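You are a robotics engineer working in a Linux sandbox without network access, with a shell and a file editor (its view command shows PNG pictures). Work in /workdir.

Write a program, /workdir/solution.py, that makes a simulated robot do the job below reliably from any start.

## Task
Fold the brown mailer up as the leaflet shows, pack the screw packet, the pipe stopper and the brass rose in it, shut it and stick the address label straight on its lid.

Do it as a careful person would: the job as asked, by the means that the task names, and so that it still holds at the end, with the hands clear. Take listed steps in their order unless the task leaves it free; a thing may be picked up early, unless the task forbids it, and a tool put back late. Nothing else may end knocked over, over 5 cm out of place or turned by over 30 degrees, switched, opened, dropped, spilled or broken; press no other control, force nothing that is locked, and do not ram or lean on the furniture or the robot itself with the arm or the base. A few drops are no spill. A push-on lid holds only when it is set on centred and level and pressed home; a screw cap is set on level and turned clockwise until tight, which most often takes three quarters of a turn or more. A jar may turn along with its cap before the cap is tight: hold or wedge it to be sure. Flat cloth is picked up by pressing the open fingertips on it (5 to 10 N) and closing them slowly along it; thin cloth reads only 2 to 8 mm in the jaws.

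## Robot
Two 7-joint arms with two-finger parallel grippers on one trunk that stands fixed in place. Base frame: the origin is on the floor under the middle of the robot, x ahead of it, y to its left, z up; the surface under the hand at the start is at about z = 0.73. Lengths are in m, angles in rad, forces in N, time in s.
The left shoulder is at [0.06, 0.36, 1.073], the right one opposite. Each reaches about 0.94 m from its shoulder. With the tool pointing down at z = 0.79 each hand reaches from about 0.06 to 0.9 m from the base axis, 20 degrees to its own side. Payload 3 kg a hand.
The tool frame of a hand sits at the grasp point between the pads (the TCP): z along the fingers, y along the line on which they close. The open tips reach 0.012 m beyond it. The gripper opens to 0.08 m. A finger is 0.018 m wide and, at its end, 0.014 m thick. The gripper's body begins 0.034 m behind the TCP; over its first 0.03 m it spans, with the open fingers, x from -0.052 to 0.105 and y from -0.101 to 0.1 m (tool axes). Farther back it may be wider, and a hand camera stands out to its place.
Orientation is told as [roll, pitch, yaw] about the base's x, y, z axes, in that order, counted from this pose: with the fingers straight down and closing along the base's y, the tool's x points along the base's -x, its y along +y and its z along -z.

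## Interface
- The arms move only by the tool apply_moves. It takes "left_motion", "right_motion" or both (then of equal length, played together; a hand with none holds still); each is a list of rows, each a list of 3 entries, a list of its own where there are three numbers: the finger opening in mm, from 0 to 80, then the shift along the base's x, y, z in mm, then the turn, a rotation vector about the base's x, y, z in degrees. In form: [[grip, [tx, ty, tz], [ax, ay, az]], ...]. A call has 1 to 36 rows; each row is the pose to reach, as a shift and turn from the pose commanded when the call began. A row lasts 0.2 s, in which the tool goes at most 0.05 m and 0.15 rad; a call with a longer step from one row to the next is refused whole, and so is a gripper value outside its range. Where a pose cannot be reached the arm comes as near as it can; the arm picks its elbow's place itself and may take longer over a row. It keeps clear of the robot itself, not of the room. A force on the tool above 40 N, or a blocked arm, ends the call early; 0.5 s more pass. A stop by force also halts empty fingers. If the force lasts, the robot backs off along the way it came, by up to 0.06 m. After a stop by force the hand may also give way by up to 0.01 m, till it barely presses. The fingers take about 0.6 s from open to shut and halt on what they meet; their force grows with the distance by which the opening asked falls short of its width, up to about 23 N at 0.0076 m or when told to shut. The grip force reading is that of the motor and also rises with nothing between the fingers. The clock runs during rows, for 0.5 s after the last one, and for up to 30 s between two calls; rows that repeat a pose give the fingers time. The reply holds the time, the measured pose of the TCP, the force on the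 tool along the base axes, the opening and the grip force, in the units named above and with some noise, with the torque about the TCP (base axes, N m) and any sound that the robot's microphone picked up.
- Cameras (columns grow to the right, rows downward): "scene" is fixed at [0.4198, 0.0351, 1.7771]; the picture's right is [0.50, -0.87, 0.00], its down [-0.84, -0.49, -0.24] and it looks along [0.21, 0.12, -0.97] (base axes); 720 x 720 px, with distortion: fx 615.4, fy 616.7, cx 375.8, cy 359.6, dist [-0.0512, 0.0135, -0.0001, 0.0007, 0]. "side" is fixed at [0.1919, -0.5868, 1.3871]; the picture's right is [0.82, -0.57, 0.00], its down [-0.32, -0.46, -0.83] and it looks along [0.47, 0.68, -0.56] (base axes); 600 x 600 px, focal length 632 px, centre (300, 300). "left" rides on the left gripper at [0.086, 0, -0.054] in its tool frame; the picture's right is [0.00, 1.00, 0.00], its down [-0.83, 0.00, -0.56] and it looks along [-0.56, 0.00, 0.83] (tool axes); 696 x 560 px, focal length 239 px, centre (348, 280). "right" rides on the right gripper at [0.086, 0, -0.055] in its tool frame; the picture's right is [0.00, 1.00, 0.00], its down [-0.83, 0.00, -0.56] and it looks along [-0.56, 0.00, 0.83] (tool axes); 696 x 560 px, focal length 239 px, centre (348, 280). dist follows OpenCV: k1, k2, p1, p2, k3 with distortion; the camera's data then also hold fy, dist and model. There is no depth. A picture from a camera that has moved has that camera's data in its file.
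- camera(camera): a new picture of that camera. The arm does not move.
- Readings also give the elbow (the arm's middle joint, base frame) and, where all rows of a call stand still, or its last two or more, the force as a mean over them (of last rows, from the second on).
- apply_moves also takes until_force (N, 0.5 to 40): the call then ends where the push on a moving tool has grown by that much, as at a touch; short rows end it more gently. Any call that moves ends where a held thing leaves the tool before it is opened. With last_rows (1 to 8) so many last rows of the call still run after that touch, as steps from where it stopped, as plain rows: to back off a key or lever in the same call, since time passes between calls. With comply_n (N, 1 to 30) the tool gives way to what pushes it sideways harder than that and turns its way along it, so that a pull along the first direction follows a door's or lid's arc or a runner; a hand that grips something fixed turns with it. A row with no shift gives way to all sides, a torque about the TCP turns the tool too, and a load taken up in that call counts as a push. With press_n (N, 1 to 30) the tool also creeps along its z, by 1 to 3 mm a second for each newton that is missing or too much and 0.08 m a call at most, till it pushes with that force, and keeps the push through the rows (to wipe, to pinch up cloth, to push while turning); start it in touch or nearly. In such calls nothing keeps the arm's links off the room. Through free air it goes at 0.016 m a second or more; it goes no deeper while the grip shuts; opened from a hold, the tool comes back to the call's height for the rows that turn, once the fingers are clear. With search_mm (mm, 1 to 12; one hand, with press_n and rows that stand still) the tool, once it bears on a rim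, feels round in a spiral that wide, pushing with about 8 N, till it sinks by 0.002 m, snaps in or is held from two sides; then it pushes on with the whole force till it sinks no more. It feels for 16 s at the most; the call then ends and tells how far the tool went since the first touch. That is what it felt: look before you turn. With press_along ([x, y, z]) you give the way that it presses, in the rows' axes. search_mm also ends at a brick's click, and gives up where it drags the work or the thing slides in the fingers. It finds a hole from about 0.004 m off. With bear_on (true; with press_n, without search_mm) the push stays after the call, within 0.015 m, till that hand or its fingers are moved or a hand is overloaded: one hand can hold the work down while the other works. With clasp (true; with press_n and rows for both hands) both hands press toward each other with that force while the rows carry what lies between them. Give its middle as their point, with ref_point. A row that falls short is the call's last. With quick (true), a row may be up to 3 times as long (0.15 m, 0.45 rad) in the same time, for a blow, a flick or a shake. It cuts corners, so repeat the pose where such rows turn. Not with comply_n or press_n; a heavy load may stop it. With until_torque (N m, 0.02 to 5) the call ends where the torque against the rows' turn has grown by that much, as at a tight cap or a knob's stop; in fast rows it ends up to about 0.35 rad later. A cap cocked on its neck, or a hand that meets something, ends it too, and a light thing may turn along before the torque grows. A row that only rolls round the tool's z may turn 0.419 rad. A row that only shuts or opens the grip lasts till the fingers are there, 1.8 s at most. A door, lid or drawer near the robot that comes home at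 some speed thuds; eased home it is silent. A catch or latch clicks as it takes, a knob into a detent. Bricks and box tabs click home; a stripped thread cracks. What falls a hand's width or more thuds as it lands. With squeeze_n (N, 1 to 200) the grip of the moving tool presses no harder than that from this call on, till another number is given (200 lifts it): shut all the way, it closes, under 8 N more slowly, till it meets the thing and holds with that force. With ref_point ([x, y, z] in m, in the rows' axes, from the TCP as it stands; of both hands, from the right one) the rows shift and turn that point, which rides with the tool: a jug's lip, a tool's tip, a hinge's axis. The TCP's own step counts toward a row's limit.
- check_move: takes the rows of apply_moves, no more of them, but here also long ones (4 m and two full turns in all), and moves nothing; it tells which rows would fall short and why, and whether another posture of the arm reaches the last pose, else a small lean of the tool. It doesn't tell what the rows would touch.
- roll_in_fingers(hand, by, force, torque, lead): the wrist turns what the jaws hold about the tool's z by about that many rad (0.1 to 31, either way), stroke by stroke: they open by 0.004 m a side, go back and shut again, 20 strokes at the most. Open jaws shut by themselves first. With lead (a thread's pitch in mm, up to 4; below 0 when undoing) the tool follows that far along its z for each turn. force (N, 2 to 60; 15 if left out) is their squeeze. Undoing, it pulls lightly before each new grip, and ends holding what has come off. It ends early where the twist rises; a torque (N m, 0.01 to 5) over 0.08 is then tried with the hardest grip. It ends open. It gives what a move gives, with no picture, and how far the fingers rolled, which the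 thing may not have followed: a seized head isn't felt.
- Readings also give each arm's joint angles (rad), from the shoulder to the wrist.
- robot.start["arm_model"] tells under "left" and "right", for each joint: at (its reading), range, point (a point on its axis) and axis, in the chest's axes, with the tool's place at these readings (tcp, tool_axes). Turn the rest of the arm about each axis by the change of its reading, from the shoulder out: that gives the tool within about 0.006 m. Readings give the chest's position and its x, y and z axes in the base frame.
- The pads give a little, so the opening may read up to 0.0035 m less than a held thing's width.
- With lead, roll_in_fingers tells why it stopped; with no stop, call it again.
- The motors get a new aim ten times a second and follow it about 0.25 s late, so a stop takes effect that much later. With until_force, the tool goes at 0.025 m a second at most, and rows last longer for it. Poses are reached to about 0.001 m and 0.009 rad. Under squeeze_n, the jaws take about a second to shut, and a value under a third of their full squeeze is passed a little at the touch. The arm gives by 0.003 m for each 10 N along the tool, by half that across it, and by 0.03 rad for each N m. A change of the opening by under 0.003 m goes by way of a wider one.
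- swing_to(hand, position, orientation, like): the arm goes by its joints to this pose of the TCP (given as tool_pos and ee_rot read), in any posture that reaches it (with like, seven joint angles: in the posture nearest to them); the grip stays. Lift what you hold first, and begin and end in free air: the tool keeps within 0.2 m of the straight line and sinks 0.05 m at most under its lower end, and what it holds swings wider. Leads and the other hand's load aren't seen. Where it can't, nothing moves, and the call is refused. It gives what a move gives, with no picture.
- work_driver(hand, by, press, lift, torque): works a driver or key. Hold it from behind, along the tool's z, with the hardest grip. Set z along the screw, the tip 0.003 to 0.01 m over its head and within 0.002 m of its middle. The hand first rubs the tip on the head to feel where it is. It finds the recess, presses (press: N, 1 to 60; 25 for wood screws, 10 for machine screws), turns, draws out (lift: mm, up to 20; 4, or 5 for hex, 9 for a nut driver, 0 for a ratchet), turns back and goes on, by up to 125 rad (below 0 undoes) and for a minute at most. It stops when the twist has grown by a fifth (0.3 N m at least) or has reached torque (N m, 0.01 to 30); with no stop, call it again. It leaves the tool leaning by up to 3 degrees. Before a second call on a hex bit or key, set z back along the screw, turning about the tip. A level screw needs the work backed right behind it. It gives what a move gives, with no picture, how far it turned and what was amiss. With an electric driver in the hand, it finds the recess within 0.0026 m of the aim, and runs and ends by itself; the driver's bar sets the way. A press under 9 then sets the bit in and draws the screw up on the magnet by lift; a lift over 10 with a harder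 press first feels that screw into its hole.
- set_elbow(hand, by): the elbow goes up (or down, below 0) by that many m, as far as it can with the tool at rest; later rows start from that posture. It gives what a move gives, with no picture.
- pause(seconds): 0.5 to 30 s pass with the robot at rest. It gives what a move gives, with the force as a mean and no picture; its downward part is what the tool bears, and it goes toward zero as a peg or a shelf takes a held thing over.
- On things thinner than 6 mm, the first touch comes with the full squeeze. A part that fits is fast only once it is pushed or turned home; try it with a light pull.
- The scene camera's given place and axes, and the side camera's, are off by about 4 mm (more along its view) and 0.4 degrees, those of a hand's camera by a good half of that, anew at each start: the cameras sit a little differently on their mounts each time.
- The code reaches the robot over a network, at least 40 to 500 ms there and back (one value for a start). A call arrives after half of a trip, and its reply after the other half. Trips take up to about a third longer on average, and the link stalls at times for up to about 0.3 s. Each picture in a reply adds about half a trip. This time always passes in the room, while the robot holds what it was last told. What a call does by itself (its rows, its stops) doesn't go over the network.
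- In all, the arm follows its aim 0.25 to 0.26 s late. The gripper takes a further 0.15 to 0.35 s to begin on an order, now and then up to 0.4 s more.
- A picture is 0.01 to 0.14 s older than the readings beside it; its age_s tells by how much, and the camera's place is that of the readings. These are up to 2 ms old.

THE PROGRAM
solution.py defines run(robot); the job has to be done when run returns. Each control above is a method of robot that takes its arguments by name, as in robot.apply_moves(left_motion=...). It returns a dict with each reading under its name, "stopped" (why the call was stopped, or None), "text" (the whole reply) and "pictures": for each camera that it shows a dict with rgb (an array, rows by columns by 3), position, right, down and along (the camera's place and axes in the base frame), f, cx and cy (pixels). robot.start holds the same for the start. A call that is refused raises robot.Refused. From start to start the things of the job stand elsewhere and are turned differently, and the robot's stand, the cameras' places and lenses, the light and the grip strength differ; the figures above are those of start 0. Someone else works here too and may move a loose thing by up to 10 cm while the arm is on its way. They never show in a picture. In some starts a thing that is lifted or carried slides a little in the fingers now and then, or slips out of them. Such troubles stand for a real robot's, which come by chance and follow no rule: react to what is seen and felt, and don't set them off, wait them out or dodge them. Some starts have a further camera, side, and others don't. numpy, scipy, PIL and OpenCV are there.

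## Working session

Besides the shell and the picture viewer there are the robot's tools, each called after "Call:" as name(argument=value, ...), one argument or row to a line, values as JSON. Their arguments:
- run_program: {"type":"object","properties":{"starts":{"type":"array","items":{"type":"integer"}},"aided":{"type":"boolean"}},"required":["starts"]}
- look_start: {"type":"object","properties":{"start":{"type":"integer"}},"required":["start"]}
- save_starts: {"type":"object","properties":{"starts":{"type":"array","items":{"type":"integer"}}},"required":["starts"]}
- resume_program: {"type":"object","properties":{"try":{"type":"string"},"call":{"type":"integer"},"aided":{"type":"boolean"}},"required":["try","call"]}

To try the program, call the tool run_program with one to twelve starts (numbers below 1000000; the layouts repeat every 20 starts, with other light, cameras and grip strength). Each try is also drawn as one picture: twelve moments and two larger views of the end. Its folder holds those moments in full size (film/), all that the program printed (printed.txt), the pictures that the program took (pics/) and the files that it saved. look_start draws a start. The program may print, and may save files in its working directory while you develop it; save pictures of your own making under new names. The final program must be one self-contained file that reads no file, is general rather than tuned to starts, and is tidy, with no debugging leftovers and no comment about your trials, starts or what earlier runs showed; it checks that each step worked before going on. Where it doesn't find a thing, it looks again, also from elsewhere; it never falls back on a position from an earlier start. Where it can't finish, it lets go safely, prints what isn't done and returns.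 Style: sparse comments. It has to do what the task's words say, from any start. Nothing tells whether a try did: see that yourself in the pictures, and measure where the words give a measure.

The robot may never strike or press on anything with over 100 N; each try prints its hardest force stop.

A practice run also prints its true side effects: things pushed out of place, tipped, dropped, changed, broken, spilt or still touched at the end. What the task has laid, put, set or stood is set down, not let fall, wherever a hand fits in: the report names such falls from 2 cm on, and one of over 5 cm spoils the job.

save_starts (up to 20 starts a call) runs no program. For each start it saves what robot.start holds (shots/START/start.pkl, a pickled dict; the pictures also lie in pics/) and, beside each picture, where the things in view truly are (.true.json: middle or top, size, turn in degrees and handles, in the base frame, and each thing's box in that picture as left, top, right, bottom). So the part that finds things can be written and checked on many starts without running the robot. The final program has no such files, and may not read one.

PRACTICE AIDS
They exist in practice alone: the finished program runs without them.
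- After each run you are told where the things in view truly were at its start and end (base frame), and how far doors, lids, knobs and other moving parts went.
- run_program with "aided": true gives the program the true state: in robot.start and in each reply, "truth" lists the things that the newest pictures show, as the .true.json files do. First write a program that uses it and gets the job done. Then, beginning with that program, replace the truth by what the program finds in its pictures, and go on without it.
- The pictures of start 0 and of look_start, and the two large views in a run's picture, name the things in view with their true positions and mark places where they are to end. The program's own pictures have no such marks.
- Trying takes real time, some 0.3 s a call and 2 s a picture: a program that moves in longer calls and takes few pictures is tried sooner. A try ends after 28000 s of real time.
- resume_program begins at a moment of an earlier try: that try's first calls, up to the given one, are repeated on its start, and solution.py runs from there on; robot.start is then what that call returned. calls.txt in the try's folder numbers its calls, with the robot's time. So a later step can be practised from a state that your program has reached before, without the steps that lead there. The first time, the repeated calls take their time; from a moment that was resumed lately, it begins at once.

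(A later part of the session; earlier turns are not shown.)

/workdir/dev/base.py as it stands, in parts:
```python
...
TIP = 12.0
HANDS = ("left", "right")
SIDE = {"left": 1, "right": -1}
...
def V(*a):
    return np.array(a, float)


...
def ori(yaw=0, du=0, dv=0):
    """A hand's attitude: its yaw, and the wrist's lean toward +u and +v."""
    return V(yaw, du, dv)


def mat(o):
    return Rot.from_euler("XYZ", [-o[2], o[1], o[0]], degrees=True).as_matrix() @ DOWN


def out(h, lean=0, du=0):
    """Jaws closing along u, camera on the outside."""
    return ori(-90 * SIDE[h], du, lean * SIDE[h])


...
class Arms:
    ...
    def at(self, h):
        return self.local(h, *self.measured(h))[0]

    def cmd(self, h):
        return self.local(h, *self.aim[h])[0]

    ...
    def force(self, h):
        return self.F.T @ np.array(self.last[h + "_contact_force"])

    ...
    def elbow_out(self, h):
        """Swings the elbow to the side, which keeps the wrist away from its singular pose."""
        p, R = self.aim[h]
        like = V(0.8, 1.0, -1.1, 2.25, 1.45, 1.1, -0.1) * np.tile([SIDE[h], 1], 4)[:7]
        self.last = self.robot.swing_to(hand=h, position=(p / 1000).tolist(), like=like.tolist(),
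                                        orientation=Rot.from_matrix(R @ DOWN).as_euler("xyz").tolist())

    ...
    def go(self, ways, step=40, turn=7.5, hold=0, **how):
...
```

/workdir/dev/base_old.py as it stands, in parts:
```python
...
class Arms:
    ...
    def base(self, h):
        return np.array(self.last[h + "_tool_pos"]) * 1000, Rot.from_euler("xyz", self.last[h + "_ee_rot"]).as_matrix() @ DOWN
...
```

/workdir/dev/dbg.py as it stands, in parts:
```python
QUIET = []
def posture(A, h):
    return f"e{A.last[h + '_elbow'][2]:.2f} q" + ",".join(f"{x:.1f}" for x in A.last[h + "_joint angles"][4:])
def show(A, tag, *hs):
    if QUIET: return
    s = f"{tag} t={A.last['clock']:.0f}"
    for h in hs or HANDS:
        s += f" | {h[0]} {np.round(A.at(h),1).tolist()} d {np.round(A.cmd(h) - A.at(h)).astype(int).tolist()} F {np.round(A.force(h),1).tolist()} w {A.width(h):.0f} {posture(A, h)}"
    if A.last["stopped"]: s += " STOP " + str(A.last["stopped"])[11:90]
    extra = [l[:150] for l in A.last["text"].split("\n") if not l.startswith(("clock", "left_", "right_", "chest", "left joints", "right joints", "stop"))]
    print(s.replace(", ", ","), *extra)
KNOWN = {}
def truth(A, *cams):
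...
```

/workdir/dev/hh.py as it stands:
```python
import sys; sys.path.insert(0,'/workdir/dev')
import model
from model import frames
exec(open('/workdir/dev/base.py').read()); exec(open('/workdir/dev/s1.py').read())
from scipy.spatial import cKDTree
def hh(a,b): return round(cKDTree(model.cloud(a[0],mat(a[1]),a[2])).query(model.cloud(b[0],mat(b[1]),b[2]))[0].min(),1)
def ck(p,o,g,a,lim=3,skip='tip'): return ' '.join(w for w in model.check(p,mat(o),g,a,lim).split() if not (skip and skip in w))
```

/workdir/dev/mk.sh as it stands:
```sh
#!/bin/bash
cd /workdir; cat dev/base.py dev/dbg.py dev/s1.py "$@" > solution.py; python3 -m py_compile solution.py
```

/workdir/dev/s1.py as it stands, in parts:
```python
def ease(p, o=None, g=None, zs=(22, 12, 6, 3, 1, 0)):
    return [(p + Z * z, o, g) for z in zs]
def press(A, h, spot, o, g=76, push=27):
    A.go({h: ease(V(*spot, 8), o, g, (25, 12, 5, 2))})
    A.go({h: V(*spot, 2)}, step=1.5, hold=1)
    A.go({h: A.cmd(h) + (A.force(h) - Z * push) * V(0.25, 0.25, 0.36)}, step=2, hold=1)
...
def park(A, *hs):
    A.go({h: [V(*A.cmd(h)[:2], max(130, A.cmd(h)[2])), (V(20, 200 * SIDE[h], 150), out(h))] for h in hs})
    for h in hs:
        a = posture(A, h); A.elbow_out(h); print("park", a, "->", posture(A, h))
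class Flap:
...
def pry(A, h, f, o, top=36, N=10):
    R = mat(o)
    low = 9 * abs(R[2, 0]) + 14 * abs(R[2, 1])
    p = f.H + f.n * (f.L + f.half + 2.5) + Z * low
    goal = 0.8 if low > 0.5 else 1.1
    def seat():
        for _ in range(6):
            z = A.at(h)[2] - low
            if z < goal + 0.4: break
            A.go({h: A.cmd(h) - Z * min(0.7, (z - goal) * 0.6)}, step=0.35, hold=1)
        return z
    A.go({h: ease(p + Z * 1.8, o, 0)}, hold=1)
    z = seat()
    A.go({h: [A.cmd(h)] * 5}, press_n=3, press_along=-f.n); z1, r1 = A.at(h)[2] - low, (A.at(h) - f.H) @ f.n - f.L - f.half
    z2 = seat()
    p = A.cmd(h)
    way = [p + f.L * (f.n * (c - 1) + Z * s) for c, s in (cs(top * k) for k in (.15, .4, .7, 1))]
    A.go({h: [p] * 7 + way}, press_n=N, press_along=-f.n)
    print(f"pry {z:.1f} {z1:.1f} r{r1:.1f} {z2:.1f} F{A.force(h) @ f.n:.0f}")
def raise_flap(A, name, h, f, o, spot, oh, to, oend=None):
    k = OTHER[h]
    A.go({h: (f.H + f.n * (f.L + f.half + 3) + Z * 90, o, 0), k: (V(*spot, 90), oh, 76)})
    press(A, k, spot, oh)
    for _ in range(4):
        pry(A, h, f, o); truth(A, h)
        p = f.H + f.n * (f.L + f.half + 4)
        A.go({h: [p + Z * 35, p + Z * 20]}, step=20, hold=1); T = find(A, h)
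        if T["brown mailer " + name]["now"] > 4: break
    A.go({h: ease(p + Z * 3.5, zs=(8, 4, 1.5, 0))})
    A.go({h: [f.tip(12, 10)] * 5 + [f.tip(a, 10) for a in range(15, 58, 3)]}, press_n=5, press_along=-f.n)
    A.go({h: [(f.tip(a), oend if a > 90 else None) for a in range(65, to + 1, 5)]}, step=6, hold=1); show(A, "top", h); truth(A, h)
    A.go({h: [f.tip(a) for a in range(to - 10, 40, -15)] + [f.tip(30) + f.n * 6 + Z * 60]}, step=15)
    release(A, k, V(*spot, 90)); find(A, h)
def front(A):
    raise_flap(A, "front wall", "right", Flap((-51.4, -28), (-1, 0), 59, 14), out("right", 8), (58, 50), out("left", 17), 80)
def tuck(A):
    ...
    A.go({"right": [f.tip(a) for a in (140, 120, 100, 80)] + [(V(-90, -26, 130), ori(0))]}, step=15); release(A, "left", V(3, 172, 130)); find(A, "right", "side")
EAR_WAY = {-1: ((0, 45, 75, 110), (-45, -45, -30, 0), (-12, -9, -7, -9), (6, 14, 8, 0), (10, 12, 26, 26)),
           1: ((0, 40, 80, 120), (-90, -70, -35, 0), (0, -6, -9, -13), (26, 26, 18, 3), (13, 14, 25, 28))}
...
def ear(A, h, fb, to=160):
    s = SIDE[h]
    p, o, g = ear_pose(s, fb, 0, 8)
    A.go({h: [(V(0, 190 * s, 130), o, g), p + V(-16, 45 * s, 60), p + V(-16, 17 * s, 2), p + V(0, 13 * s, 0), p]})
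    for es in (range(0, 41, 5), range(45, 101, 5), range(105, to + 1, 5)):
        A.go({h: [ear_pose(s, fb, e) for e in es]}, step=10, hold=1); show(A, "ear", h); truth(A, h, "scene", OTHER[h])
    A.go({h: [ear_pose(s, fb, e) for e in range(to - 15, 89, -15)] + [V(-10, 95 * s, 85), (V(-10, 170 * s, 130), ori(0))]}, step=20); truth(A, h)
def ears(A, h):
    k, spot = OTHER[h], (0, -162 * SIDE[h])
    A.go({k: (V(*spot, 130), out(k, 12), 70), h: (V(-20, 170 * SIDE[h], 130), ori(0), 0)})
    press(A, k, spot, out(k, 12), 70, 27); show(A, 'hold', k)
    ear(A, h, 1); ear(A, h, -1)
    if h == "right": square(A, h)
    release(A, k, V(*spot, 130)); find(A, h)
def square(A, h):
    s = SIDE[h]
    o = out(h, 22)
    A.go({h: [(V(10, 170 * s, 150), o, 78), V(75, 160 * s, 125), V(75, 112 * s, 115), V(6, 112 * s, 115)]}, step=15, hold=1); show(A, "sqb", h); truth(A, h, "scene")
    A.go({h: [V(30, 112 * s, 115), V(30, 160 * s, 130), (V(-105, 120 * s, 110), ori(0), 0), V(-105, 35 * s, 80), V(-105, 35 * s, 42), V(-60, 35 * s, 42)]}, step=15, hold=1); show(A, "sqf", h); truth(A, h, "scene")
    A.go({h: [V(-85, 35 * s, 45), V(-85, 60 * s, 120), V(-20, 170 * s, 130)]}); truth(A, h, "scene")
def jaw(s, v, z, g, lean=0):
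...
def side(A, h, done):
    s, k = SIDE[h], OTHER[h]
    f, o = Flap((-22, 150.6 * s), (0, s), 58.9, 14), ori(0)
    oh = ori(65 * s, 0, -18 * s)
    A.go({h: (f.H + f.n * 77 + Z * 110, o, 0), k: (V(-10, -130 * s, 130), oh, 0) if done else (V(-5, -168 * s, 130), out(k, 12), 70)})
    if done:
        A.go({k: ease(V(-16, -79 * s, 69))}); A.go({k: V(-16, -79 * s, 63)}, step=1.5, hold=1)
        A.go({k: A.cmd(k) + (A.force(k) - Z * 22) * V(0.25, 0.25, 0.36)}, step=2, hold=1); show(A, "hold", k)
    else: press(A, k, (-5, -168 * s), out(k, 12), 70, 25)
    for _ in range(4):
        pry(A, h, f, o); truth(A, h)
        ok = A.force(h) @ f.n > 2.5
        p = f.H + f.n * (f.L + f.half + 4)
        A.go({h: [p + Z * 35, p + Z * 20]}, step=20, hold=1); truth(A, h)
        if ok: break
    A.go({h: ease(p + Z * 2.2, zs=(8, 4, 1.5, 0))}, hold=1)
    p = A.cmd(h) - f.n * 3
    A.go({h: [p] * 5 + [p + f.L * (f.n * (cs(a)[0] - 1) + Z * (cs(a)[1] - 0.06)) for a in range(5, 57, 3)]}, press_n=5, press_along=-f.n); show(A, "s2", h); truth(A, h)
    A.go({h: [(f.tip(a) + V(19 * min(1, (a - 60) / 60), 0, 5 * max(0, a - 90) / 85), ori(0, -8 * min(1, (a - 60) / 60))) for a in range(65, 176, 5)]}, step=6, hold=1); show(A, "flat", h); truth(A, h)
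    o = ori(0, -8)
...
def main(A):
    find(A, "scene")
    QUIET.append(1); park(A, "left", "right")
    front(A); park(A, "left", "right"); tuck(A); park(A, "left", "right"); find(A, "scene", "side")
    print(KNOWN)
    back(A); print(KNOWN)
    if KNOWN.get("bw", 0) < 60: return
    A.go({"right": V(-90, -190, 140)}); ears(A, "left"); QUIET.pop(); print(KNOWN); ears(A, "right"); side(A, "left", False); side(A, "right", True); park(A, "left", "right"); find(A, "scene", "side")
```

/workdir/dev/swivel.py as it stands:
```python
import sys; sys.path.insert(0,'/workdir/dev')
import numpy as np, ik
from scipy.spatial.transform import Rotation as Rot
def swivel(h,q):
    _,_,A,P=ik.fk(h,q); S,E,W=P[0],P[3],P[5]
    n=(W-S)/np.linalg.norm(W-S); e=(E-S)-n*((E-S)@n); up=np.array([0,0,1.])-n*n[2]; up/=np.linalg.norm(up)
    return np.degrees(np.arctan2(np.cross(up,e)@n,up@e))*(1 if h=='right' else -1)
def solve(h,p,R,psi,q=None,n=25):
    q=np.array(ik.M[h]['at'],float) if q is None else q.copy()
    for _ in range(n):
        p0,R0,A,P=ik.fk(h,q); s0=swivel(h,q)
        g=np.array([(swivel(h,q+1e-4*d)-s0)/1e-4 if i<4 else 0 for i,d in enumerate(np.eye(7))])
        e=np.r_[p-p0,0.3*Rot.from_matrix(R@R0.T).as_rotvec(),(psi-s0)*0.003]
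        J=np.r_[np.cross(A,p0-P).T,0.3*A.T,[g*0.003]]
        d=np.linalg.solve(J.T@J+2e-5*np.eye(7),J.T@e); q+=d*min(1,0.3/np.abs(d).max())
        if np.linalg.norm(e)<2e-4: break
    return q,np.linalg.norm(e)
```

Call:
run_program(
  starts=[8],
  aided=true,
)

```text
start 8: the program ran to its end; ended at 33 s after 18 calls; force stops 1, the hardest at 40 N; side effects: parcel is still touched; parcel back is still touched; picture: runs/053_start8/film.png
truly, at the start (base frame, m): brown mailer middle [0.438, -0.04, 0.743], turned -90.0 degrees; screw packet middle [0.523, 0.224, 0.75], turned -109.0 degrees; brown mailer inside top [0.442, -0.04, 0.745], turned -90.0 degrees; pipe stopper middle [0.415, 0.3, 0.75], turned -7.0 degrees; brass rose middle [0.649, 0.3, 0.75], turned -109.0 degrees; address label middle [0.493, -0.34, 0.817], turned -90.0 degrees; brown mailer left inner wall middle [0.438, 0.143, 0.743], turned to -0.0 degrees (shut 90.0, open 0.0); brown mailer right lid wing middle [0.599, -0.138, 0.743], turned to 0.0 degrees (shut 90.0, open 0.0); brown mailer left wall top middle [0.438, 0.111, 0.743], turned to -0.0 degrees (shut 90.0, open 0.0); brown mailer right back ear middle [0.518, -0.147, 0.743], turned to 0.0 degrees (shut 90.0, open 0.0); label feeder middle [0.554, -0.34, 0.779], turned -90.0 degrees; brown mailer left outer wall middle [0.438, 0.078, 0.743], turned to 0.0 degrees (shut 90.0, open 0.0); brown mailer lid middle [0.598, -0.04, 0.743], turned to -0.0 degrees (shut 90.0, open 0.0); brown mailer tuck flap middle [0.674, -0.04, 0.743], turned to -0.0 degrees (shut 90.0, open 0.0); brown mailer left back ear middle [0.518, 0.068, 0.743], turned to 0.0 degrees (shut 90.0, open 0.0); brown mailer back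 wall middle [0.519, -0.04, 0.743], turned to -0.0 degrees (shut 90.0, open 0.0)
truly, at the end (base frame, m): brown mailer middle [0.441, -0.04, 0.743], turned -90.0 degrees; screw packet middle [0.523, 0.224, 0.75], turned -109.0 degrees; brown mailer inside top [0.445, -0.04, 0.745], turned -90.0 degrees; pipe stopper middle [0.415, 0.3, 0.75], turned -7.0 degrees; brass rose middle [0.649, 0.3, 0.75], turned -109.0 degrees; address label middle [0.493, -0.34, 0.817], turned -90.0 degrees; brown mailer front wall middle [0.36, -0.041, 0.744], turned to 0.0 degrees (shut 90.0, open 0.0); brown mailer left back ear middle [0.52, 0.068, 0.744], turned to 0.1 degrees (shut 90.0, open 0.0); teal job board middle [0.513, -0.04, 0.736], turned -90.0 degrees; brown mailer back wall middle [0.522, -0.04, 0.743], turned to -0.0 degrees (shut 90.0, open 0.0); brown mailer left outer wall middle [0.44, 0.078, 0.743], turned to 0.0 degrees (shut 90.0, open 0.0); brown mailer right front ear middle [0.362, -0.148, 0.744], turned to 0.0 degrees (shut 90.0, open 0.0); brown mailer left wall top middle [0.44, 0.11, 0.744], turned to 0.0 degrees (shut 90.0, open 0.0); brown mailer left lid wing middle [0.601, 0.059, 0.744], turned to 0.2 degrees (shut 90.0, open 0.0); brown mailer lid middle [0.601, -0.039, 0.744], turned to 0.0 degrees (shut 90.0, open 0.0); brown mailer left inner wall middle [0.44, 0.142, 0.744], turned to -0.0 degrees (shut 90.0, open 0.0)
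truly, parts that move: brown mailer left inner wall turns from 90 (shut) to 0 (open) degrees: -0 at the start, -0 to -0 on the way, -0 at the end; brown mailer right lid wing turns from 90 (shut) to 0 (open) degrees: 0 at the start, 0 to 0 on the way, 0 at the end; brown mailer left wall top turns from 90 (shut) to 0 (open) degrees: -0 at the start, -0 to -0 on the way, 0 at the end; brown mailer right back ear turns from 90 (shut) to 0 (open) degrees: 0 at the start, 0 to 0 on the way, 0 at the end; brown mailer left outer wall turns from 90 (shut) to 0 (open) degrees: 0 at the start, 0 to 0 on the way, 0 at the end; brown mailer lid turns from 90 (shut) to 0 (open) degrees: -0 at the start, -0 to -0 on the way, 0 at the end; brown mailer tuck flap turns from 90 (shut) to 0 (open) degrees: -0 at the start, -0 to -0 on the way, -0 at the end; brown mailer left back ear turns from 90 (shut) to 0 (open) degrees: 0 at the start, 0 to 0.1 on the way, 0.1 at the end
   T: box [438,-40,1] y0 t0
park e1.39 q-0.0,0.6,-1.1 -> e1.37 q0.5,0.6,-1.5
park e1.39 q0.0,0.6,-1.3 -> e1.30 q-1.1,1.0,-0.5
{}
TROUBLE stopped in row 2 (right hand): the force on the tool passed its limit at 40 N (the readings are from after the stop); the commanded pose is now the measured one
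ABORT t=32 | l [59.4,50.6,5.8] d [0,0,-1] F [-0.1,0.9,3.3] w 76 e1.27 q1.4,0.6,-2.0 | r [-123.4,-28.0,1.7] d [0,0,0] F [0.5,0.7,-0.2] w 0 e1.25 q-1.6,0.5,0.3 STOP row 2 (right hand): the force on the tool passed its limit at 40 N (the reading
   T: box [3,0,1] y0 t0
```

```bash
cd /workdir
python3 - <<'E'
s=open('/workdir/dev/base.py').read()
s=s.replace("        like = V(0.8, 1.0, -1.1, 2.25, 1.45, 1.1, -0.1) * np.tile([SIDE[h], 1], 4)[:7]\n","").replace("like=like.tolist()","like=ELBOW_OUT")
s=s.replace('HANDS = (','ELBOW_OUT = [-1.2, 1.05, 1.4, 2.4, -1.3, 1.15, -0.4]\nHANDS = (')
open('/workdir/dev/base.py','w').write(s)
s=open('/workdir/dev/s1.py').read()
s=s.replace("goal = 0.8 if low > 0.5 else 1.1","goal = 1.15").replace('59, 14), out("right", 8), (58','59, 14), out("right"), (58')
s=s.replace('''        pry(A, h, f, o); truth(A, h)
        p = f.H''','''        safe_pry(A, h, f, o, lambda: press(A, k, spot, oh))
        p = f.H''')
s=s.replace('''def raise_flap''','''def safe_pry(A, h, f, o, hold):
    for _ in range(3):
        try: return pry(A, h, f, o)
        except Trouble as e:
            print("pry trouble", str(e)[:160])
            A.go({h: A.at(h) + Z * 25 + f.n * 4}); hold()
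def raise_flap''')
s=s.replace('''    if done:
        A.go({k: ease(V(-16, -79 * s, 69))}); A.go({k: V(-16, -79 * s, 63)}, step=1.5, hold=1)
        A.go({k: A.cmd(k) + (A.force(k) - Z * 22) * V(0.25, 0.25, 0.36)}, step=2, hold=1); show(A, "hold", k)
    else: press(A, k, (-5, -168 * s), out(k, 12), 70, 25)
    for _ in range(4):
        pry(A, h, f, o); truth(A, h)
''','''    def hold():
        if done:
            A.go({k: ease(V(-16, -79 * s, 69))}); A.go({k: V(-16, -79 * s, 63)}, step=1.5, hold=1)
            A.go({k: A.cmd(k) + (A.force(k) - Z * 22) * V(0.25, 0.25, 0.36)}, step=2, hold=1); show(A, "hold", k)
        else: press(A, k, (-5, -168 * s), out(k, 12), 70, 25)
    hold()
    for _ in range(4):
        safe_pry(A, h, f, o, hold)
''')
open('/workdir/dev/s1.py','w').write(s)
E
dev/mk.sh
```

```text
(no output)
```

Call:
run_program(
  starts=[8],
  aided=true,
)

```text
start 8: the program ran to its end; ended at 270 s after 150 calls; force stops 0; side effects: parcel left inner is still touched; picture: runs/054_start8/film.png
truly, at the start (base frame, m): brown mailer middle [0.438, -0.04, 0.743], turned -90.0 degrees; screw packet middle [0.523, 0.224, 0.75], turned -109.0 degrees; brown mailer inside top [0.442, -0.04, 0.745], turned -90.0 degrees; pipe stopper middle [0.415, 0.3, 0.75], turned -7.0 degrees; brass rose middle [0.649, 0.3, 0.75], turned -109.0 degrees; address label middle [0.493, -0.34, 0.817], turned -90.0 degrees; brown mailer left inner wall middle [0.438, 0.143, 0.743], turned to -0.0 degrees (shut 90.0, open 0.0); brown mailer right lid wing middle [0.599, -0.138, 0.743], turned to 0.0 degrees (shut 90.0, open 0.0); brown mailer left wall top middle [0.438, 0.111, 0.743], turned to -0.0 degrees (shut 90.0, open 0.0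); brown mailer right back ear middle [0.518, -0.147, 0.743], turned to 0.0 degrees (shut 90.0, open 0.0); label feeder middle [0.554, -0.34, 0.779], turned -90.0 degrees; brown mailer left outer wall middle [0.438, 0.078, 0.743], turned to 0.0 degrees (shut 90.0, open 0.0); brown mailer lid middle [0.598, -0.04, 0.743], turned to -0.0 degrees (shut 90.0, open 0.0); brown mailer tuck flap middle [0.674, -0.04, 0.743], turned to -0.0 degrees (shut 90.0, open 0.0); brown mailer left back ear middle [0.518, 0.068, 0.743], turned to 0.0 degrees (shut 90.0, open 0.0); brown mailer back wall middle [0.519, -0.04, 0.743], turned to -0.0 degrees (shut 90.0, open 0.0)
truly, at the end (base frame, m): brown mailer middle [0.437, -0.042, 0.743], turned -91.0 degrees; screw packet middle [0.523, 0.224, 0.75], turned -109.0 degrees; brown mailer inside top [0.441, -0.042, 0.745], turned -91.0 degrees; pipe stopper middle [0.415, 0.3, 0.75], turned -7.0 degrees; brass rose middle [0.649, 0.3, 0.75], turned -109.0 degrees; address label middle [0.493, -0.34, 0.817], turned -90.0 degrees; brown mailer left wall top middle [0.438, 0.109, 0.743], turned to -0.8 degrees (shut 90.0, open 0.0); brown mailer left inner wall middle [0.438, 0.141, 0.743], turned to 0.8 degrees (shut 90.0, open 0.0); brown mailer left outer wall middle [0.438, 0.076, 0.743], turned to -0.0 degrees (shut 90.0, open 0.0); brown mailer right front ear middle [0.375, -0.149, 0.77], turned to -3.1 degrees (shut 90.0, open 0.0); brown mailer left front ear middle [0.399, 0.046, 0.777], turned to 83.6 degrees (shut 90.0, open 0.0); brown mailer left back ear middle [0.479, 0.046, 0.778], turned to 81.6 degrees (shut 90.0, open 0.0); brown mailer right wall top middle [0.435, -0.193, 0.744], turned to -0.6 degrees (shut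 90.0, open 0.0); brown mailer right inner wall middle [0.435, -0.225, 0.744], turned to 0.7 degrees (shut 90.0, open 0.0); brown mailer right outer wall middle [0.435, -0.16, 0.744], turned to 0.1 degrees (shut 90.0, open 0.0); brown mailer left lid wing middle [0.529, 0.055, 0.845], turned to 0.2 degrees (shut 90.0, open 0.0)
truly, parts that move: brown mailer left inner wall turns from 90 (shut) to 0 (open) degrees: -0 at the start, -0 to 0.9 on the way, 0.8 at the end; brown mailer right lid wing turns from 90 (shut) to 0 (open) degrees: 0 at the start, 0 to 0.1 on the way, 0 at the end; brown mailer left wall top turns from 90 (shut) to 0 (open) degrees: -0 at the start, -0.8 to -0 on the way, -0.8 at the end; brown mailer right back ear turns from 90 (shut) to 0 (open) degrees: 0 at the start, -16.2 to 145.6 on the way, 79.8 at the end; brown mailer left outer wall turns from 90 (shut) to 0 (open) degrees: 0 at the start, -0.5 to 1.2 on the way, -0 at the end; brown mailer lid turns from 90 (shut) to 0 (open) degrees: -0 at the start, -0 to 7.5 on the way, 1 at the end; brown mailer tuck flap turns from 90 (shut) to 0 (open) degrees: -0 at the start, -0 to 111.7 on the way, 33.3 at the end; brown mailer left back ear turns from 90 (shut) to 0 (open) degrees: 0 at the start, -16.2 to 148.9 on the way, 81.6 at the end
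   T: box [438,-40,1] y0 t0
park e1.39 q-0.0,0.6,-1.1 -> e1.25 q-1.2,1.1,-0.3
park e1.39 q0.0,0.6,-1.3 -> e1.25 q-1.2,1.1,-0.5
pry 0.9 0.8 r-1.0 0.8 F-1
park e1.25 q-1.2,1.1,-0.3 -> e1.26 q-1.1,1.1,-0.3
park e1.25 q-1.2,1.1,-0.5 -> e1.27 q-1.2,1.1,-0.5
pry 1.5 1.8 r-0.2 1.0 F-0
park e1.26 q-1.1,1.1,-0.3 -> e1.27 q-1.1,1.1,-0.4
park e1.28 q-1.1,1.0,-0.5 -> e1.28 q-1.1,1.0,-0.5
{'fw': 40, 'tf': 58}
{'fw': 82, 'tf': 34, 'bw': 83, 'l': 1, 'lbe': -3, 'rbe': -3, 'lfe': -3, 'rfe': -3}
{'fw': 74, 'tf': 34, 'bw': 67, 'l': 1, 'lbe': 82, 'rbe': -3, 'lfe': 84, 'rfe': -3}
hold t=240 | l [0.5,162.2,4.8] d [-1,0,-9] F [-2.4,3.4,24.2] w 70 e1.09 q-1.7,1.0,-0.2
ear t=248 | r [2.1,-113.7,16.9] d [0,-1,-1] F [0.9,-0.8,-0.4] w 52 e1.17 q-1.8,0.4,0.2
   T: rbe=41 box [1,-1,1] y-1 t0
ear t=253 | r [-0.7,-56.8,30.4] d [1,-1,0] F [0.4,-0.6,-0.1] w 52 e1.16 q-1.9,0.9,1.4
   T: bw=79 rbe=100 box [1,-1,3] y-1 t1
ear t=258 | r [29.1,-24.1,30.7] d [1,0,-1] F [0.8,0.0,1.6] w 52 e1.16 q-1.8,1.0,1.7
   T: bw=66 rbe=145 box [2,-1,1] y-1 t0
   T: rbe=80 box [2,-1,1] y-1 t0
{'fw': 74, 'tf': 34, 'bw': 66, 'l': 1, 'lbe': 82, 'rbe': 80, 'lfe': 84, 'rfe': -3}
TROUBLE a pose was out of reach
ABORT t=269 | l [1.1,161.6,4.6] d [-1,1,-9] F [-0.6,3.1,22.3] w 70 e1.10 q-1.7,1.0,-0.2 | r [-92.6,-151.9,52.6] d [14,34,-43] F [0.4,-0.2,-0.2] w 0 e1.37 q-2.4,-0.1,2.1 right hand out of reach, approached as far as the arm can: row 11 (row 11: joint 3, 7 at its end (1 is at the shoulder); short by 0.012 m and 0.017 ra
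   T: box [2,-1,1] y-1 t0
```

```bash
cd /workdir
cat > /tmp/c.py <<'E'
exec(open('/workdir/dev/hh.py').read())
from swivel import *
q0=np.array([-0.3,0.7,0.9,2.3,-1.3,0.7,1.6])
for o in (ori(0),ori(0,-10,0),ori(0,0,-25),ori(0,10,0)):
  print(o)
  for x in (370,450,570):
    s=''
    for y in (-330,-230,-130,-30):
      s+=' |'
      for psi in (0,25,55):
        R=mat(o); p=(np.array([x,y,742+30])-12*R[:,2])/1000
        q,e=solve('right',p,R,psi,q0); s+=f' {q[5]:.1f}/{q[6]:.1f}'
    print(x,s)
E
python3 /tmp/c.py
```

```text
[0. 0. 0.]
370  | 0.0/0.1 0.4/1.1 0.9/1.1 | 0.1/0.4 0.4/1.3 0.9/1.4 | 0.2/0.6 0.5/1.5 0.9/1.6 | 0.3/0.8 0.5/1.5 0.9/1.7
450  | 0.2/0.1 0.5/0.9 0.9/1.0 | 0.2/0.3 0.5/1.1 0.9/1.3 | 0.3/0.5 0.5/1.2 0.9/1.4 | 0.4/0.7 0.6/1.3 1.0/1.5
570  | 0.4/0.1 0.6/0.7 1.0/0.9 | 0.4/0.2 0.6/0.8 1.0/1.1 | 0.4/0.4 0.6/1.0 1.0/1.2 | 0.5/0.6 0.7/1.0 1.0/1.3
[  0. -10.   0.]
370  | -0.0/2.1 0.4/1.5 0.8/1.3 | 0.0/1.9 0.4/1.7 0.9/1.6 | 0.1/1.7 0.5/1.8 0.9/1.8 | 0.2/1.5 0.5/1.9 1.0/1.9
450  | -0.0/1.2 0.4/1.3 0.8/1.2 | 0.0/1.3 0.4/1.5 0.9/1.4 | 0.1/1.2 0.5/1.6 0.9/1.6 | 0.2/1.2 0.5/1.6 1.0/1.7
570  | 0.1/0.1 0.4/1.0 0.8/1.0 | 0.1/0.5 0.4/1.1 0.9/1.2 | 0.2/0.7 0.5/1.3 0.9/1.4 | 0.3/0.8 0.6/1.3 1.0/1.4
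[  0.   0. -25.]
370  | -0.5/1.8 0.1/-0.4 0.6/0.6 | -0.4/1.7 -0.1/0.5 0.5/1.1 | -0.4/1.7 -0.0/1.6 0.4/1.5 | -0.4/2.0 -0.0/1.9 0.4/1.8
450  | -0.6/2.3 0.2/-0.3 0.6/0.6 | -0.5/2.2 0.1/-0.2 0.5/0.9 | -0.5/2.3 0.0/-0.0 0.5/1.2 | -0.5/2.6 -0.0/0.8 0.5/1.5
570  | 0.6/-0.8 0.4/-0.2 0.7/0.5 | 0.5/-0.7 0.3/-0.0 0.6/0.7 | 0.5/-0.5 0.2/0.1 0.5/0.9 | 0.4/-0.4 0.2/0.4 0.5/1.1
[ 0. 10.  0.]
370  | 0.3/0.0 0.5/0.8 1.0/1.0 | 0.3/0.2 0.5/1.0 1.0/1.2 | 0.4/0.4 0.5/1.1 0.9/1.4 | 0.5/0.5 0.6/1.2 0.9/1.5
450  | 0.4/0.0 0.6/0.7 1.0/0.9 | 0.5/0.2 0.6/0.8 1.0/1.1 | 0.5/0.4 0.6/1.0 1.0/1.3 | 0.6/0.5 0.7/1.0 1.0/1.4
570  | 0.6/0.0 0.8/0.5 1.1/0.8 | 0.6/0.2 0.8/0.6 1.1/0.9 | 0.7/0.3 0.8/0.8 1.1/1.0 | 0.8/0.5 0.8/0.8 1.1/1.1
```

```bash
cd /workdir; cat > /tmp/c.py <<'E'
exec(open('/workdir/dev/hh.py').read())
from swivel import *
q0=np.array([-0.5,0.7,1.0,2.5,-1.3,0.7,0.8])
for xy in ((438,-40),(388,-40),(435,-121)):
 for P in ((V(-10,-170,130),ori(0)),(V(-94,-163,70),ori(45,-12,-6)),(V(-78,-118,10),ori(45,-12,-6)),(V(-78,-118,10),ori(45,0,-6)),(V(-22,-226,2),ori(0)),(V(-124,-28,2),ori(90))):
    s=f'{xy} {P[0]} {P[1]}'
    R=mat(P[1]); p=(np.array([*xy,742])+P[0]-12*R[:,2])/1000
    q=q0
    for psi in (60,30,0):
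        q,e=solve('right',p,R,psi,q); s+='\n     '+str(psi)+' '+' '.join(f'{x:.1f}' for x in q)+f' z{ik.fk("right",q)[3][3][2]:.2f}'
    print(s.replace('\n    ',' |'))
E
python3 /tmp/c.py; ls runs/054_start8/film
```

```text
(438, -40) [ -10. -170.  130.] [0. 0. 0.] | 60 -1.3 1.0 1.6 2.6 -1.3 1.1 1.2 z1.23 | 30 -1.4 0.5 1.6 2.7 -0.9 0.7 1.0 z1.35 | 0 -2.8 0.1 3.1 2.7 0.0 0.5 0.4 z1.39
(438, -40) [ -94. -163.   70.] [ 45. -12.  -6.] | 60 -1.4 1.0 1.4 2.9 -1.9 0.9 0.8 z1.22 | 30 -1.3 0.5 1.4 2.9 -1.8 0.4 1.0 z1.34 | 0 0.2 0.1 -0.0 2.8 -1.9 -0.1 1.3 z1.38
(438, -40) [ -78. -118.   10.] [ 45. -12.  -6.] | 60 -1.0 1.1 1.2 2.7 -2.0 0.9 1.0 z1.19 | 30 -0.7 0.6 0.9 2.7 -2.0 0.4 1.3 z1.30 | 0 0.4 0.4 -0.0 2.5 -2.4 -0.0 2.1 z1.33
(438, -40) [ -78. -118.   10.] [45.  0. -6.] | 60 -1.0 1.1 1.2 2.7 -1.7 0.9 0.8 z1.19 | 30 -0.7 0.6 0.9 2.7 -1.5 0.4 0.8 z1.30 | 0 0.3 0.3 0.1 2.8 -0.8 -0.1 0.4 z1.34
(438, -40) [ -22. -226.    2.] [0. 0. 0.] | 60 -1.3 1.1 1.2 2.6 -1.7 1.0 1.3 z1.19 | 30 -0.9 0.6 0.9 2.6 -1.4 0.5 1.2 z1.29 | 0 0.3 0.3 0.0 2.8 -0.0 0.0 0.3 z1.34
(438, -40) [-124.  -28.    2.] [90.  0.  0.] | 60 -0.6 1.1 1.2 2.6 -1.6 1.0 0.3 z1.18 | 30 -0.3 0.7 0.9 2.6 -1.4 0.5 0.2 z1.29 | 0 0.9 0.4 0.0 2.7 -0.0 0.1 -0.7 z1.34
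(388, -40) [ -10. -170.  130.] [0. 0. 0.] | 60 -1.4 1.1 1.7 2.8 -1.3 1.1 1.3 z1.24 | 30 -1.6 0.5 1.8 2.8 -0.9 0.7 1.1 z1.35 | 0 -2.7 0.2 3.1 2.9 0.0 0.5 0.4 z1.40
(388, -40) [ -94. -163.   70.] [ 45. -12.  -6.] | 60 -1.5 1.0 1.4 3.0 -1.9 0.9 0.9 z1.23 | 30 -1.4 0.5 1.5 3.0 -1.8 0.4 1.1 z1.35 | 0 0.3 0.0 0.0 2.8 -2.2 -0.0 1.7 z1.39
(388, -40) [ -78. -118.   10.] [ 45. -12.  -6.] | 60 -1.0 1.1 1.2 2.8 -2.1 0.9 1.1 z1.20 | 30 -0.7 0.6 1.0 2.8 -2.1 0.5 1.4 z1.31 | 0 0.5 0.3 -0.0 2.6 -2.6 0.0 2.4 z1.34
(388, -40) [ -78. -118.   10.] [45.  0. -6.] | 60 -1.1 1.1 1.2 2.8 -1.8 0.9 0.9 z1.19 | 30 -0.7 0.6 0.9 2.8 -1.6 0.4 1.0 z1.30 | 0 0.4 0.3 0.0 2.8 -1.1 -0.1 0.7 z1.35
(388, -40) [ -22. -226.    2.] [0. 0. 0.] | 60 -1.4 1.1 1.2 2.7 -1.7 1.0 1.3 z1.19 | 30 -1.0 0.6 0.9 2.7 -1.6 0.5 1.4 z1.30 | 0 0.1 0.3 -0.0 2.8 -0.9 -0.0 1.0 z1.35
(388, -40) [-124.  -28.    2.] [90.  0.  0.] | 60 -0.6 1.1 1.2 2.6 -1.7 1.0 0.4 z1.19 | 30 -0.3 0.6 0.9 2.6 -1.5 0.5 0.4 z1.30 | 0 0.9 0.3 0.0 2.8 -0.1 0.0 -0.6 z1.35
(435, -121) [ -10. -170.  130.] [0. 0. 0.] | 60 -1.6 1.0 1.6 2.7 -1.3 1.1 1.0 z1.24 | 30 -1.7 0.5 1.7 2.8 -0.9 0.7 0.8 z1.35 | 0 -3.0 0.1 3.1 2.8 0.0 0.5 0.2 z1.40
(435, -121) [ -94. -163.   70.] [ 45. -12.  -6.] | 60 -1.8 1.0 1.4 3.0 -1.9 0.8 0.5 z1.23 | 30 -1.7 0.5 1.4 3.0 -1.8 0.4 0.7 z1.34 | 0 -0.2 0.1 0.2 2.8 -2.4 -0.1 1.6 z1.38
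(435, -121) [ -78. -118.   10.] [ 45. -12.  -6.] | 60 -1.4 1.1 1.1 2.8 -2.1 0.8 0.8 z1.20 | 30 -1.0 0.6 0.9 2.8 -2.1 0.4 1.1 z1.30 | 0 0.4 0.4 0.0 2.6 -3.4 0.0 3.0 z1.34
(435, -121) [ -78. -118.   10.] [45.  0. -6.] | 60 -1.4 1.1 1.2 2.8 -1.7 0.9 0.6 z1.19 | 30 -1.0 0.6 0.9 2.8 -1.6 0.4 0.6 z1.30 | 0 0.0 0.3 0.0 2.8 -1.1 -0.1 0.4 z1.35
(435, -121) [ -22. -226.    2.] [0. 0. 0.] | 60 -1.5 1.1 1.2 2.7 -1.7 1.0 1.1 z1.19 | 30 -1.2 0.6 0.9 2.7 -1.5 0.5 1.1 z1.30 | 0 0.0 0.3 0.0 2.8 -0.1 0.0 0.1 z1.35
(435, -121) [-124.  -28.    2.] [90.  0.  0.] | 60 -0.9 1.1 1.2 2.7 -1.7 1.0 0.2 z1.19 | 30 -0.6 0.6 0.9 2.7 -1.5 0.5 0.2 z1.30 | 0 0.5 0.3 0.0 2.8 -0.8 -0.0 -0.3 z1.35
00_0s.png
01_20s.png
02_39s.png
03_66s.png
04_95s.png
05_111s.png
06_140s.png
07_169s.png
08_195s.png
09_218s.png
10_249s.png
11_270s.png
```

```bash
cd /workdir
python3 - <<'E'
s=open('/workdir/dev/s1.py').read()
s=s.replace("    A.go({h: [(V(0, 190 * s, 130), o, g), p + V(-16, 45 * s, 60), p + V(-16, 17 * s, 2), p + V(0, 13 * s, 0), p]})",
"""    if fb > 0: A.go({h: [(V(10, 180 * s, 110), o, g), p + V(-16, 45 * s, 60), p + V(-16, 17 * s, 2), p + V(0, 13 * s, 0), p]})
    else: A.go({h: [(p + V(25, 35 * s, 65), o * V(1, 0, 1), g), p + V(-3, 28 * s, 15), (p, o)]})
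    show(A, "ear0", h)""")
s=s.replace("[V(-10, 95 * s, 85), (V(-10, 170 * s, 130), ori(0))]","[V(-5, 95 * s, 85), (V(0, 125 * s, 90), ori(-30 * s))]")
s=s.replace("(-12, -9, -7, -9), (6, 14, 8, 0)","(-7, -6, -5, -7), (6, 14, 8, 0)")
s=s.replace("h: (V(-20, 170 * SIDE[h], 130), ori(0), 0)})","h: (V(10, 180 * SIDE[h], 130), out(h), 0)})")
s=s.replace('''A.go({"right": V(-90, -190, 140)}); ears''','''A.go({"right": [V(-30, -120, 120), (V(10, -180, 130), out("right"))]}); ears''')
s=s.replace("(V(-105, 120 * s, 110), ori(0), 0), V(-105, 35 * s, 80)","(V(-30, 90 * s, 100), ori(0), 0), V(-105, 35 * s, 80)").replace("V(-85, 60 * s, 120), V(-20, 170 * s, 130)]","V(-85, 40 * s, 80), V(0, 150 * s, 110)]")
s=s.replace('''a = posture(A, h); A.elbow_out(h); print("park", a, "->", posture(A, h))''','''if A.last[h + "_elbow"][2] > 1.31: a = posture(A, h); A.elbow_out(h); print("park", a, "->", posture(A, h))''')
s=s.replace('ears(A, "left"); QUIET.pop(); print(KNOWN); ears(A, "right"); side(A, "left", False); side(A, "right", True)','ears(A, "left"); QUIET.pop(); print(KNOWN); ears(A, "right"); park(A, "left", "right"); side(A, "left", False); park(A, "left", "right"); side(A, "right", True)')
s=s.replace("oh = ori(65 * s, 0, -18 * s)","oh = ori(65 * s, 0, -18 * s)")
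open('/workdir/dev/s1.py','w').write(s)
E
dev/mk.sh
```

```text
(no output)
```

Call:
run_program(
  starts=[8],
  aided=true,
)

```text
start 8: the program ran to its end; ended at 505 s after 288 calls; force stops 0; side effects: none; picture: runs/055_start8/film.png
truly, at the start (base frame, m): brown mailer middle [0.438, -0.04, 0.743], turned -90.0 degrees; screw packet middle [0.523, 0.224, 0.75], turned -109.0 degrees; brown mailer inside top [0.442, -0.04, 0.745], turned -90.0 degrees; pipe stopper middle [0.415, 0.3, 0.75], turned -7.0 degrees; brass rose middle [0.649, 0.3, 0.75], turned -109.0 degrees; address label middle [0.493, -0.34, 0.817], turned -90.0 degrees; brown mailer left inner wall middle [0.438, 0.143, 0.743], turned to -0.0 degrees (shut 90.0, open 0.0); brown mailer right lid wing middle [0.599, -0.138, 0.743], turned to 0.0 degrees (shut 90.0, open 0.0); brown mailer left wall top middle [0.438, 0.111, 0.743], turned to -0.0 degrees (shut 90.0, open 0.0); brown mailer right back ear middle [0.518, -0.147, 0.743], turned to 0.0 degrees (shut 90.0, open 0.0); label feeder middle [0.554, -0.34, 0.779], turned -90.0 degrees; brown mailer left outer wall middle [0.438, 0.078, 0.743], turned to 0.0 degrees (shut 90.0, open 0.0); brown mailer lid middle [0.598, -0.04, 0.743], turned to -0.0 degrees (shut 90.0, open 0.0); brown mailer tuck flap middle [0.674, -0.04, 0.743], turned to -0.0 degrees (shut 90.0, open 0.0); brown mailer left back ear middle [0.518, 0.068, 0.743], turned to 0.0 degrees (shut 90.0, open 0.0); brown mailer back wall middle [0.519, -0.04, 0.743], turned to -0.0 degrees (shut 90.0, open 0.0)
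truly, at the end (base frame, m): brown mailer middle [0.441, -0.014, 0.743], turned -90.0 degrees; screw packet middle [0.523, 0.224, 0.75], turned -109.0 degrees; brown mailer inside top [0.445, -0.014, 0.745], turned -90.0 degrees; pipe stopper middle [0.415, 0.3, 0.75], turned -7.0 degrees; brass rose middle [0.649, 0.3, 0.75], turned -109.0 degrees; address label middle [0.493, -0.34, 0.817], turned -90.0 degrees; brown mailer left inner wall middle [0.442, 0.113, 0.8], turned to 84.4 degrees (shut 90.0, open 0.0); brown mailer right lid wing middle [0.525, -0.113, 0.847], turned to 1.4 degrees (shut 90.0, open 0.0); brown mailer left lid wing middle [0.527, 0.083, 0.847], turned to 0.1 degrees (shut 90.0, open 0.0); brown mailer left wall top middle [0.442, 0.128, 0.775], turned to 13.6 degrees (shut 90.0, open 0.0); brown mailer right inner wall middle [0.439, -0.197, 0.745], turned to 0.3 degrees (shut 90.0, open 0.0); brown mailer right wall top middle [0.44, -0.165, 0.744], turned to -0.0 degrees (shut 90.0, open 0.0); brown mailer left back ear middle [0.481, 0.074, 0.777], turned to 81.1 degrees (shut 90.0, open 0.0); brown mailer left outer wall middle [0.442, 0.1, 0.758], turned to 29.3 degrees (shut 90.0, open 0.0); brown mailer right back ear middle [0.479, -0.103, 0.777], turned to 81.3 degrees (shut 90.0, open 0.0); brown mailer left front ear middle [0.407, 0.073, 0.775], turned to 84.6 degrees (shut 90.0, open 0.0)
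truly, parts that move: brown mailer left inner wall turns from 90 (shut) to 0 (open) degrees: -0 at the start, -4.5 to 147.9 on the way, 84.4 at the end; brown mailer right lid wing turns from 90 (shut) to 0 (open) degrees: 0 at the start, 0 to 2.8 on the way, 1.4 at the end; brown mailer left wall top turns from 90 (shut) to 0 (open) degrees: -0 at the start, -0.8 to 25.3 on the way, 13.6 at the end; brown mailer right back ear turns from 90 (shut) to 0 (open) degrees: 0 at the start, -15.4 to 148.2 on the way, 81.3 at the end; brown mailer left outer wall turns from 90 (shut) to 0 (open) degrees: 0 at the start, -0.8 to 83.9 on the way, 29.3 at the end; brown mailer lid turns from 90 (shut) to 0 (open) degrees: -0 at the start, -0 to 7.5 on the way, 0.8 at the end; brown mailer tuck flap turns from 90 (shut) to 0 (open) degrees: -0 at the start, -0 to 114 on the way, 33.7 at the end; brown mailer left back ear turns from 90 (shut) to 0 (open) degrees: 0 at the start, -15.4 to 147.3 on the way, 81.1 at the end
=88 liw=-4 low=84 lwt=11 box [-1,0,1] y0 t0
   T: lbe=81 lfe=85 liw=39 low=42 lwt=14 box [-1,0,2] y0 t0
down t=352 | l [-15.6,92.7,27.5] d [1,0,0] F [1.1,1.9,1.5] w 80 e1.17 q-1.6,1.1,1.7
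   T: fw=82 liw=125 low=14 lwt=25 box [-1,0,2] y0 t0
in t=356 | l [-15.2,49.9,27.8] d [0,1,-1] F [-0.6,-0.6,1.4] w 80 e1.17 q-1.6,1.1,1.7
   T: bw=76 lbe=89 lfe=90 liw=140 low=25 box [-1,0,2] y0 t0
tilt t=360 | l [-14.7,61.6,62.1] d [0,1,-1] F [-1.4,0.7,1.1] w 61 e1.13 q-1.8,0.7,1.7
   T: fw=80 lbe=86 lfe=87 liw=124 low=27 lwt=20 box [-1,0,2] y0 t0
half t=365 | l [-14.8,68.5,27.8] d [0,1,-1] F [-1.0,0.5,1.2] w 43 e1.17 q-1.6,1.0,1.7
   T: fw=78 liw=142 low=19 lwt=22 box [-1,0,2] y0 t0
near t=368 | l [-15.3,83.6,24.3] d [0,1,0] F [-0.0,0.8,1.0] w 13 e1.17 q-1.6,1.0,1.7
   T: lbe=84 box [-1,0,2] y0 t0
shut t=371 | l [-15.4,84.4,23.9] d [0,1,0] F [-1.6,-1.3,-0.9] w 3 e1.17 q-1.6,1.1,1.7
   T: lfe=91 liw=144 low=23 box [-1,0,2] y0 t0
   T: lbe=81 lfe=85 liw=85 low=30 lwt=14 rlw=1 box [-1,0,2] y0 t0
hold t=392 | l [-16.9,78.4,55.3] d [1,0,0] F [1.2,-0.5,2.7] w 0 e1.11 q-1.6,0.9,0.4
pry 1.4 1.6 r-2.7 0.6 F-1
   T: bw=72 box [4,28,1] y-1 t0
pry 1.4 1.3 r0.0 1.3 F-1
   T: box [4,28,1] y-1 t0
pry 0.8 1.0 r-1.9 1.0 F0
   T: box [4,28,1] y-1 t0
pry 1.5 1.7 r-1.9 0.5 F-1
   T: box [4,28,1] y-1 t0
s2 t=445 | r [-22.5,-162.5,48.2] d [0,0,0] F [0.6,0.0,0.2] w 0 e1.21 q-1.5,1.0,1.4
   T: box [4,28,1] y-1 t0
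flat t=452 | r [-2.5,-117.9,12.2] d [0,0,0] F [-0.2,0.2,0.0] w 0 e1.19 q-1.8,1.0,1.6
   T: box [4,28,1] y-1 t0
   T: box [4,28,1] y-1 t0
pinch t=460 | r [-3.7,-150.9,31.6] d [-1,0,0] F [0.3,-1.0,-0.7] w 0 e1.21 q-1.7,1.0,1.6
lift t=465 | r [-4.4,-93.9,92.7] d [-1,0,0] F [0.2,-0.9,0.9] w 0 e1.23 q-1.5,1.0,1.6
   T: box [0,0,1] y-1 t0
   T: box [0,0,1] y-1 t0
down t=473 | r [-14.7,-93.0,26.3] d [0,0,1] F [0.6,0.1,0.0] w 80 e1.19 q-1.6,1.0,1.7
   T: box [0,0,1] y-1 t0
in t=477 | r [-18.0,-55.5,24.8] d [3,5,2] F [-8.2,-17.7,-2.5] w 80 e1.18 q-1.7,1.0,1.7
   T: box [0,0,1] y-1 t0
tilt t=481 | r [-13.2,-63.5,61.9] d [-2,1,-1] F [-0.3,-0.6,-0.3] w 62 e1.15 q-1.8,0.7,1.6
   T: box [0,1,1] y-2 t0
half t=486 | r [-13.0,-71.6,27.5] d [-2,2,-1] F [-1.2,-5.8,1.3] w 43 e1.18 q-1.7,0.9,1.7
   T: box [0,1,1] y-2 t0
near t=489 | r [-15.2,-85.4,24.2] d [0,1,0] F [0.1,0.3,-0.5] w 13 e1.19 q-1.6,1.0,1.7
   T: box [0,1,1] y-2 t0
shut t=492 | r [-15.0,-86.2,24.0] d [0,1,0] F [0.7,0.0,2.4] w 3 e1.19 q-1.6,1.0,1.7
   T: fw=80 rfe=89 box [-2,0,1] y-1 t0
   T: rfe=86 box [-2,0,1] y0 t0
   T: box [0,0,1] y0 t0
```

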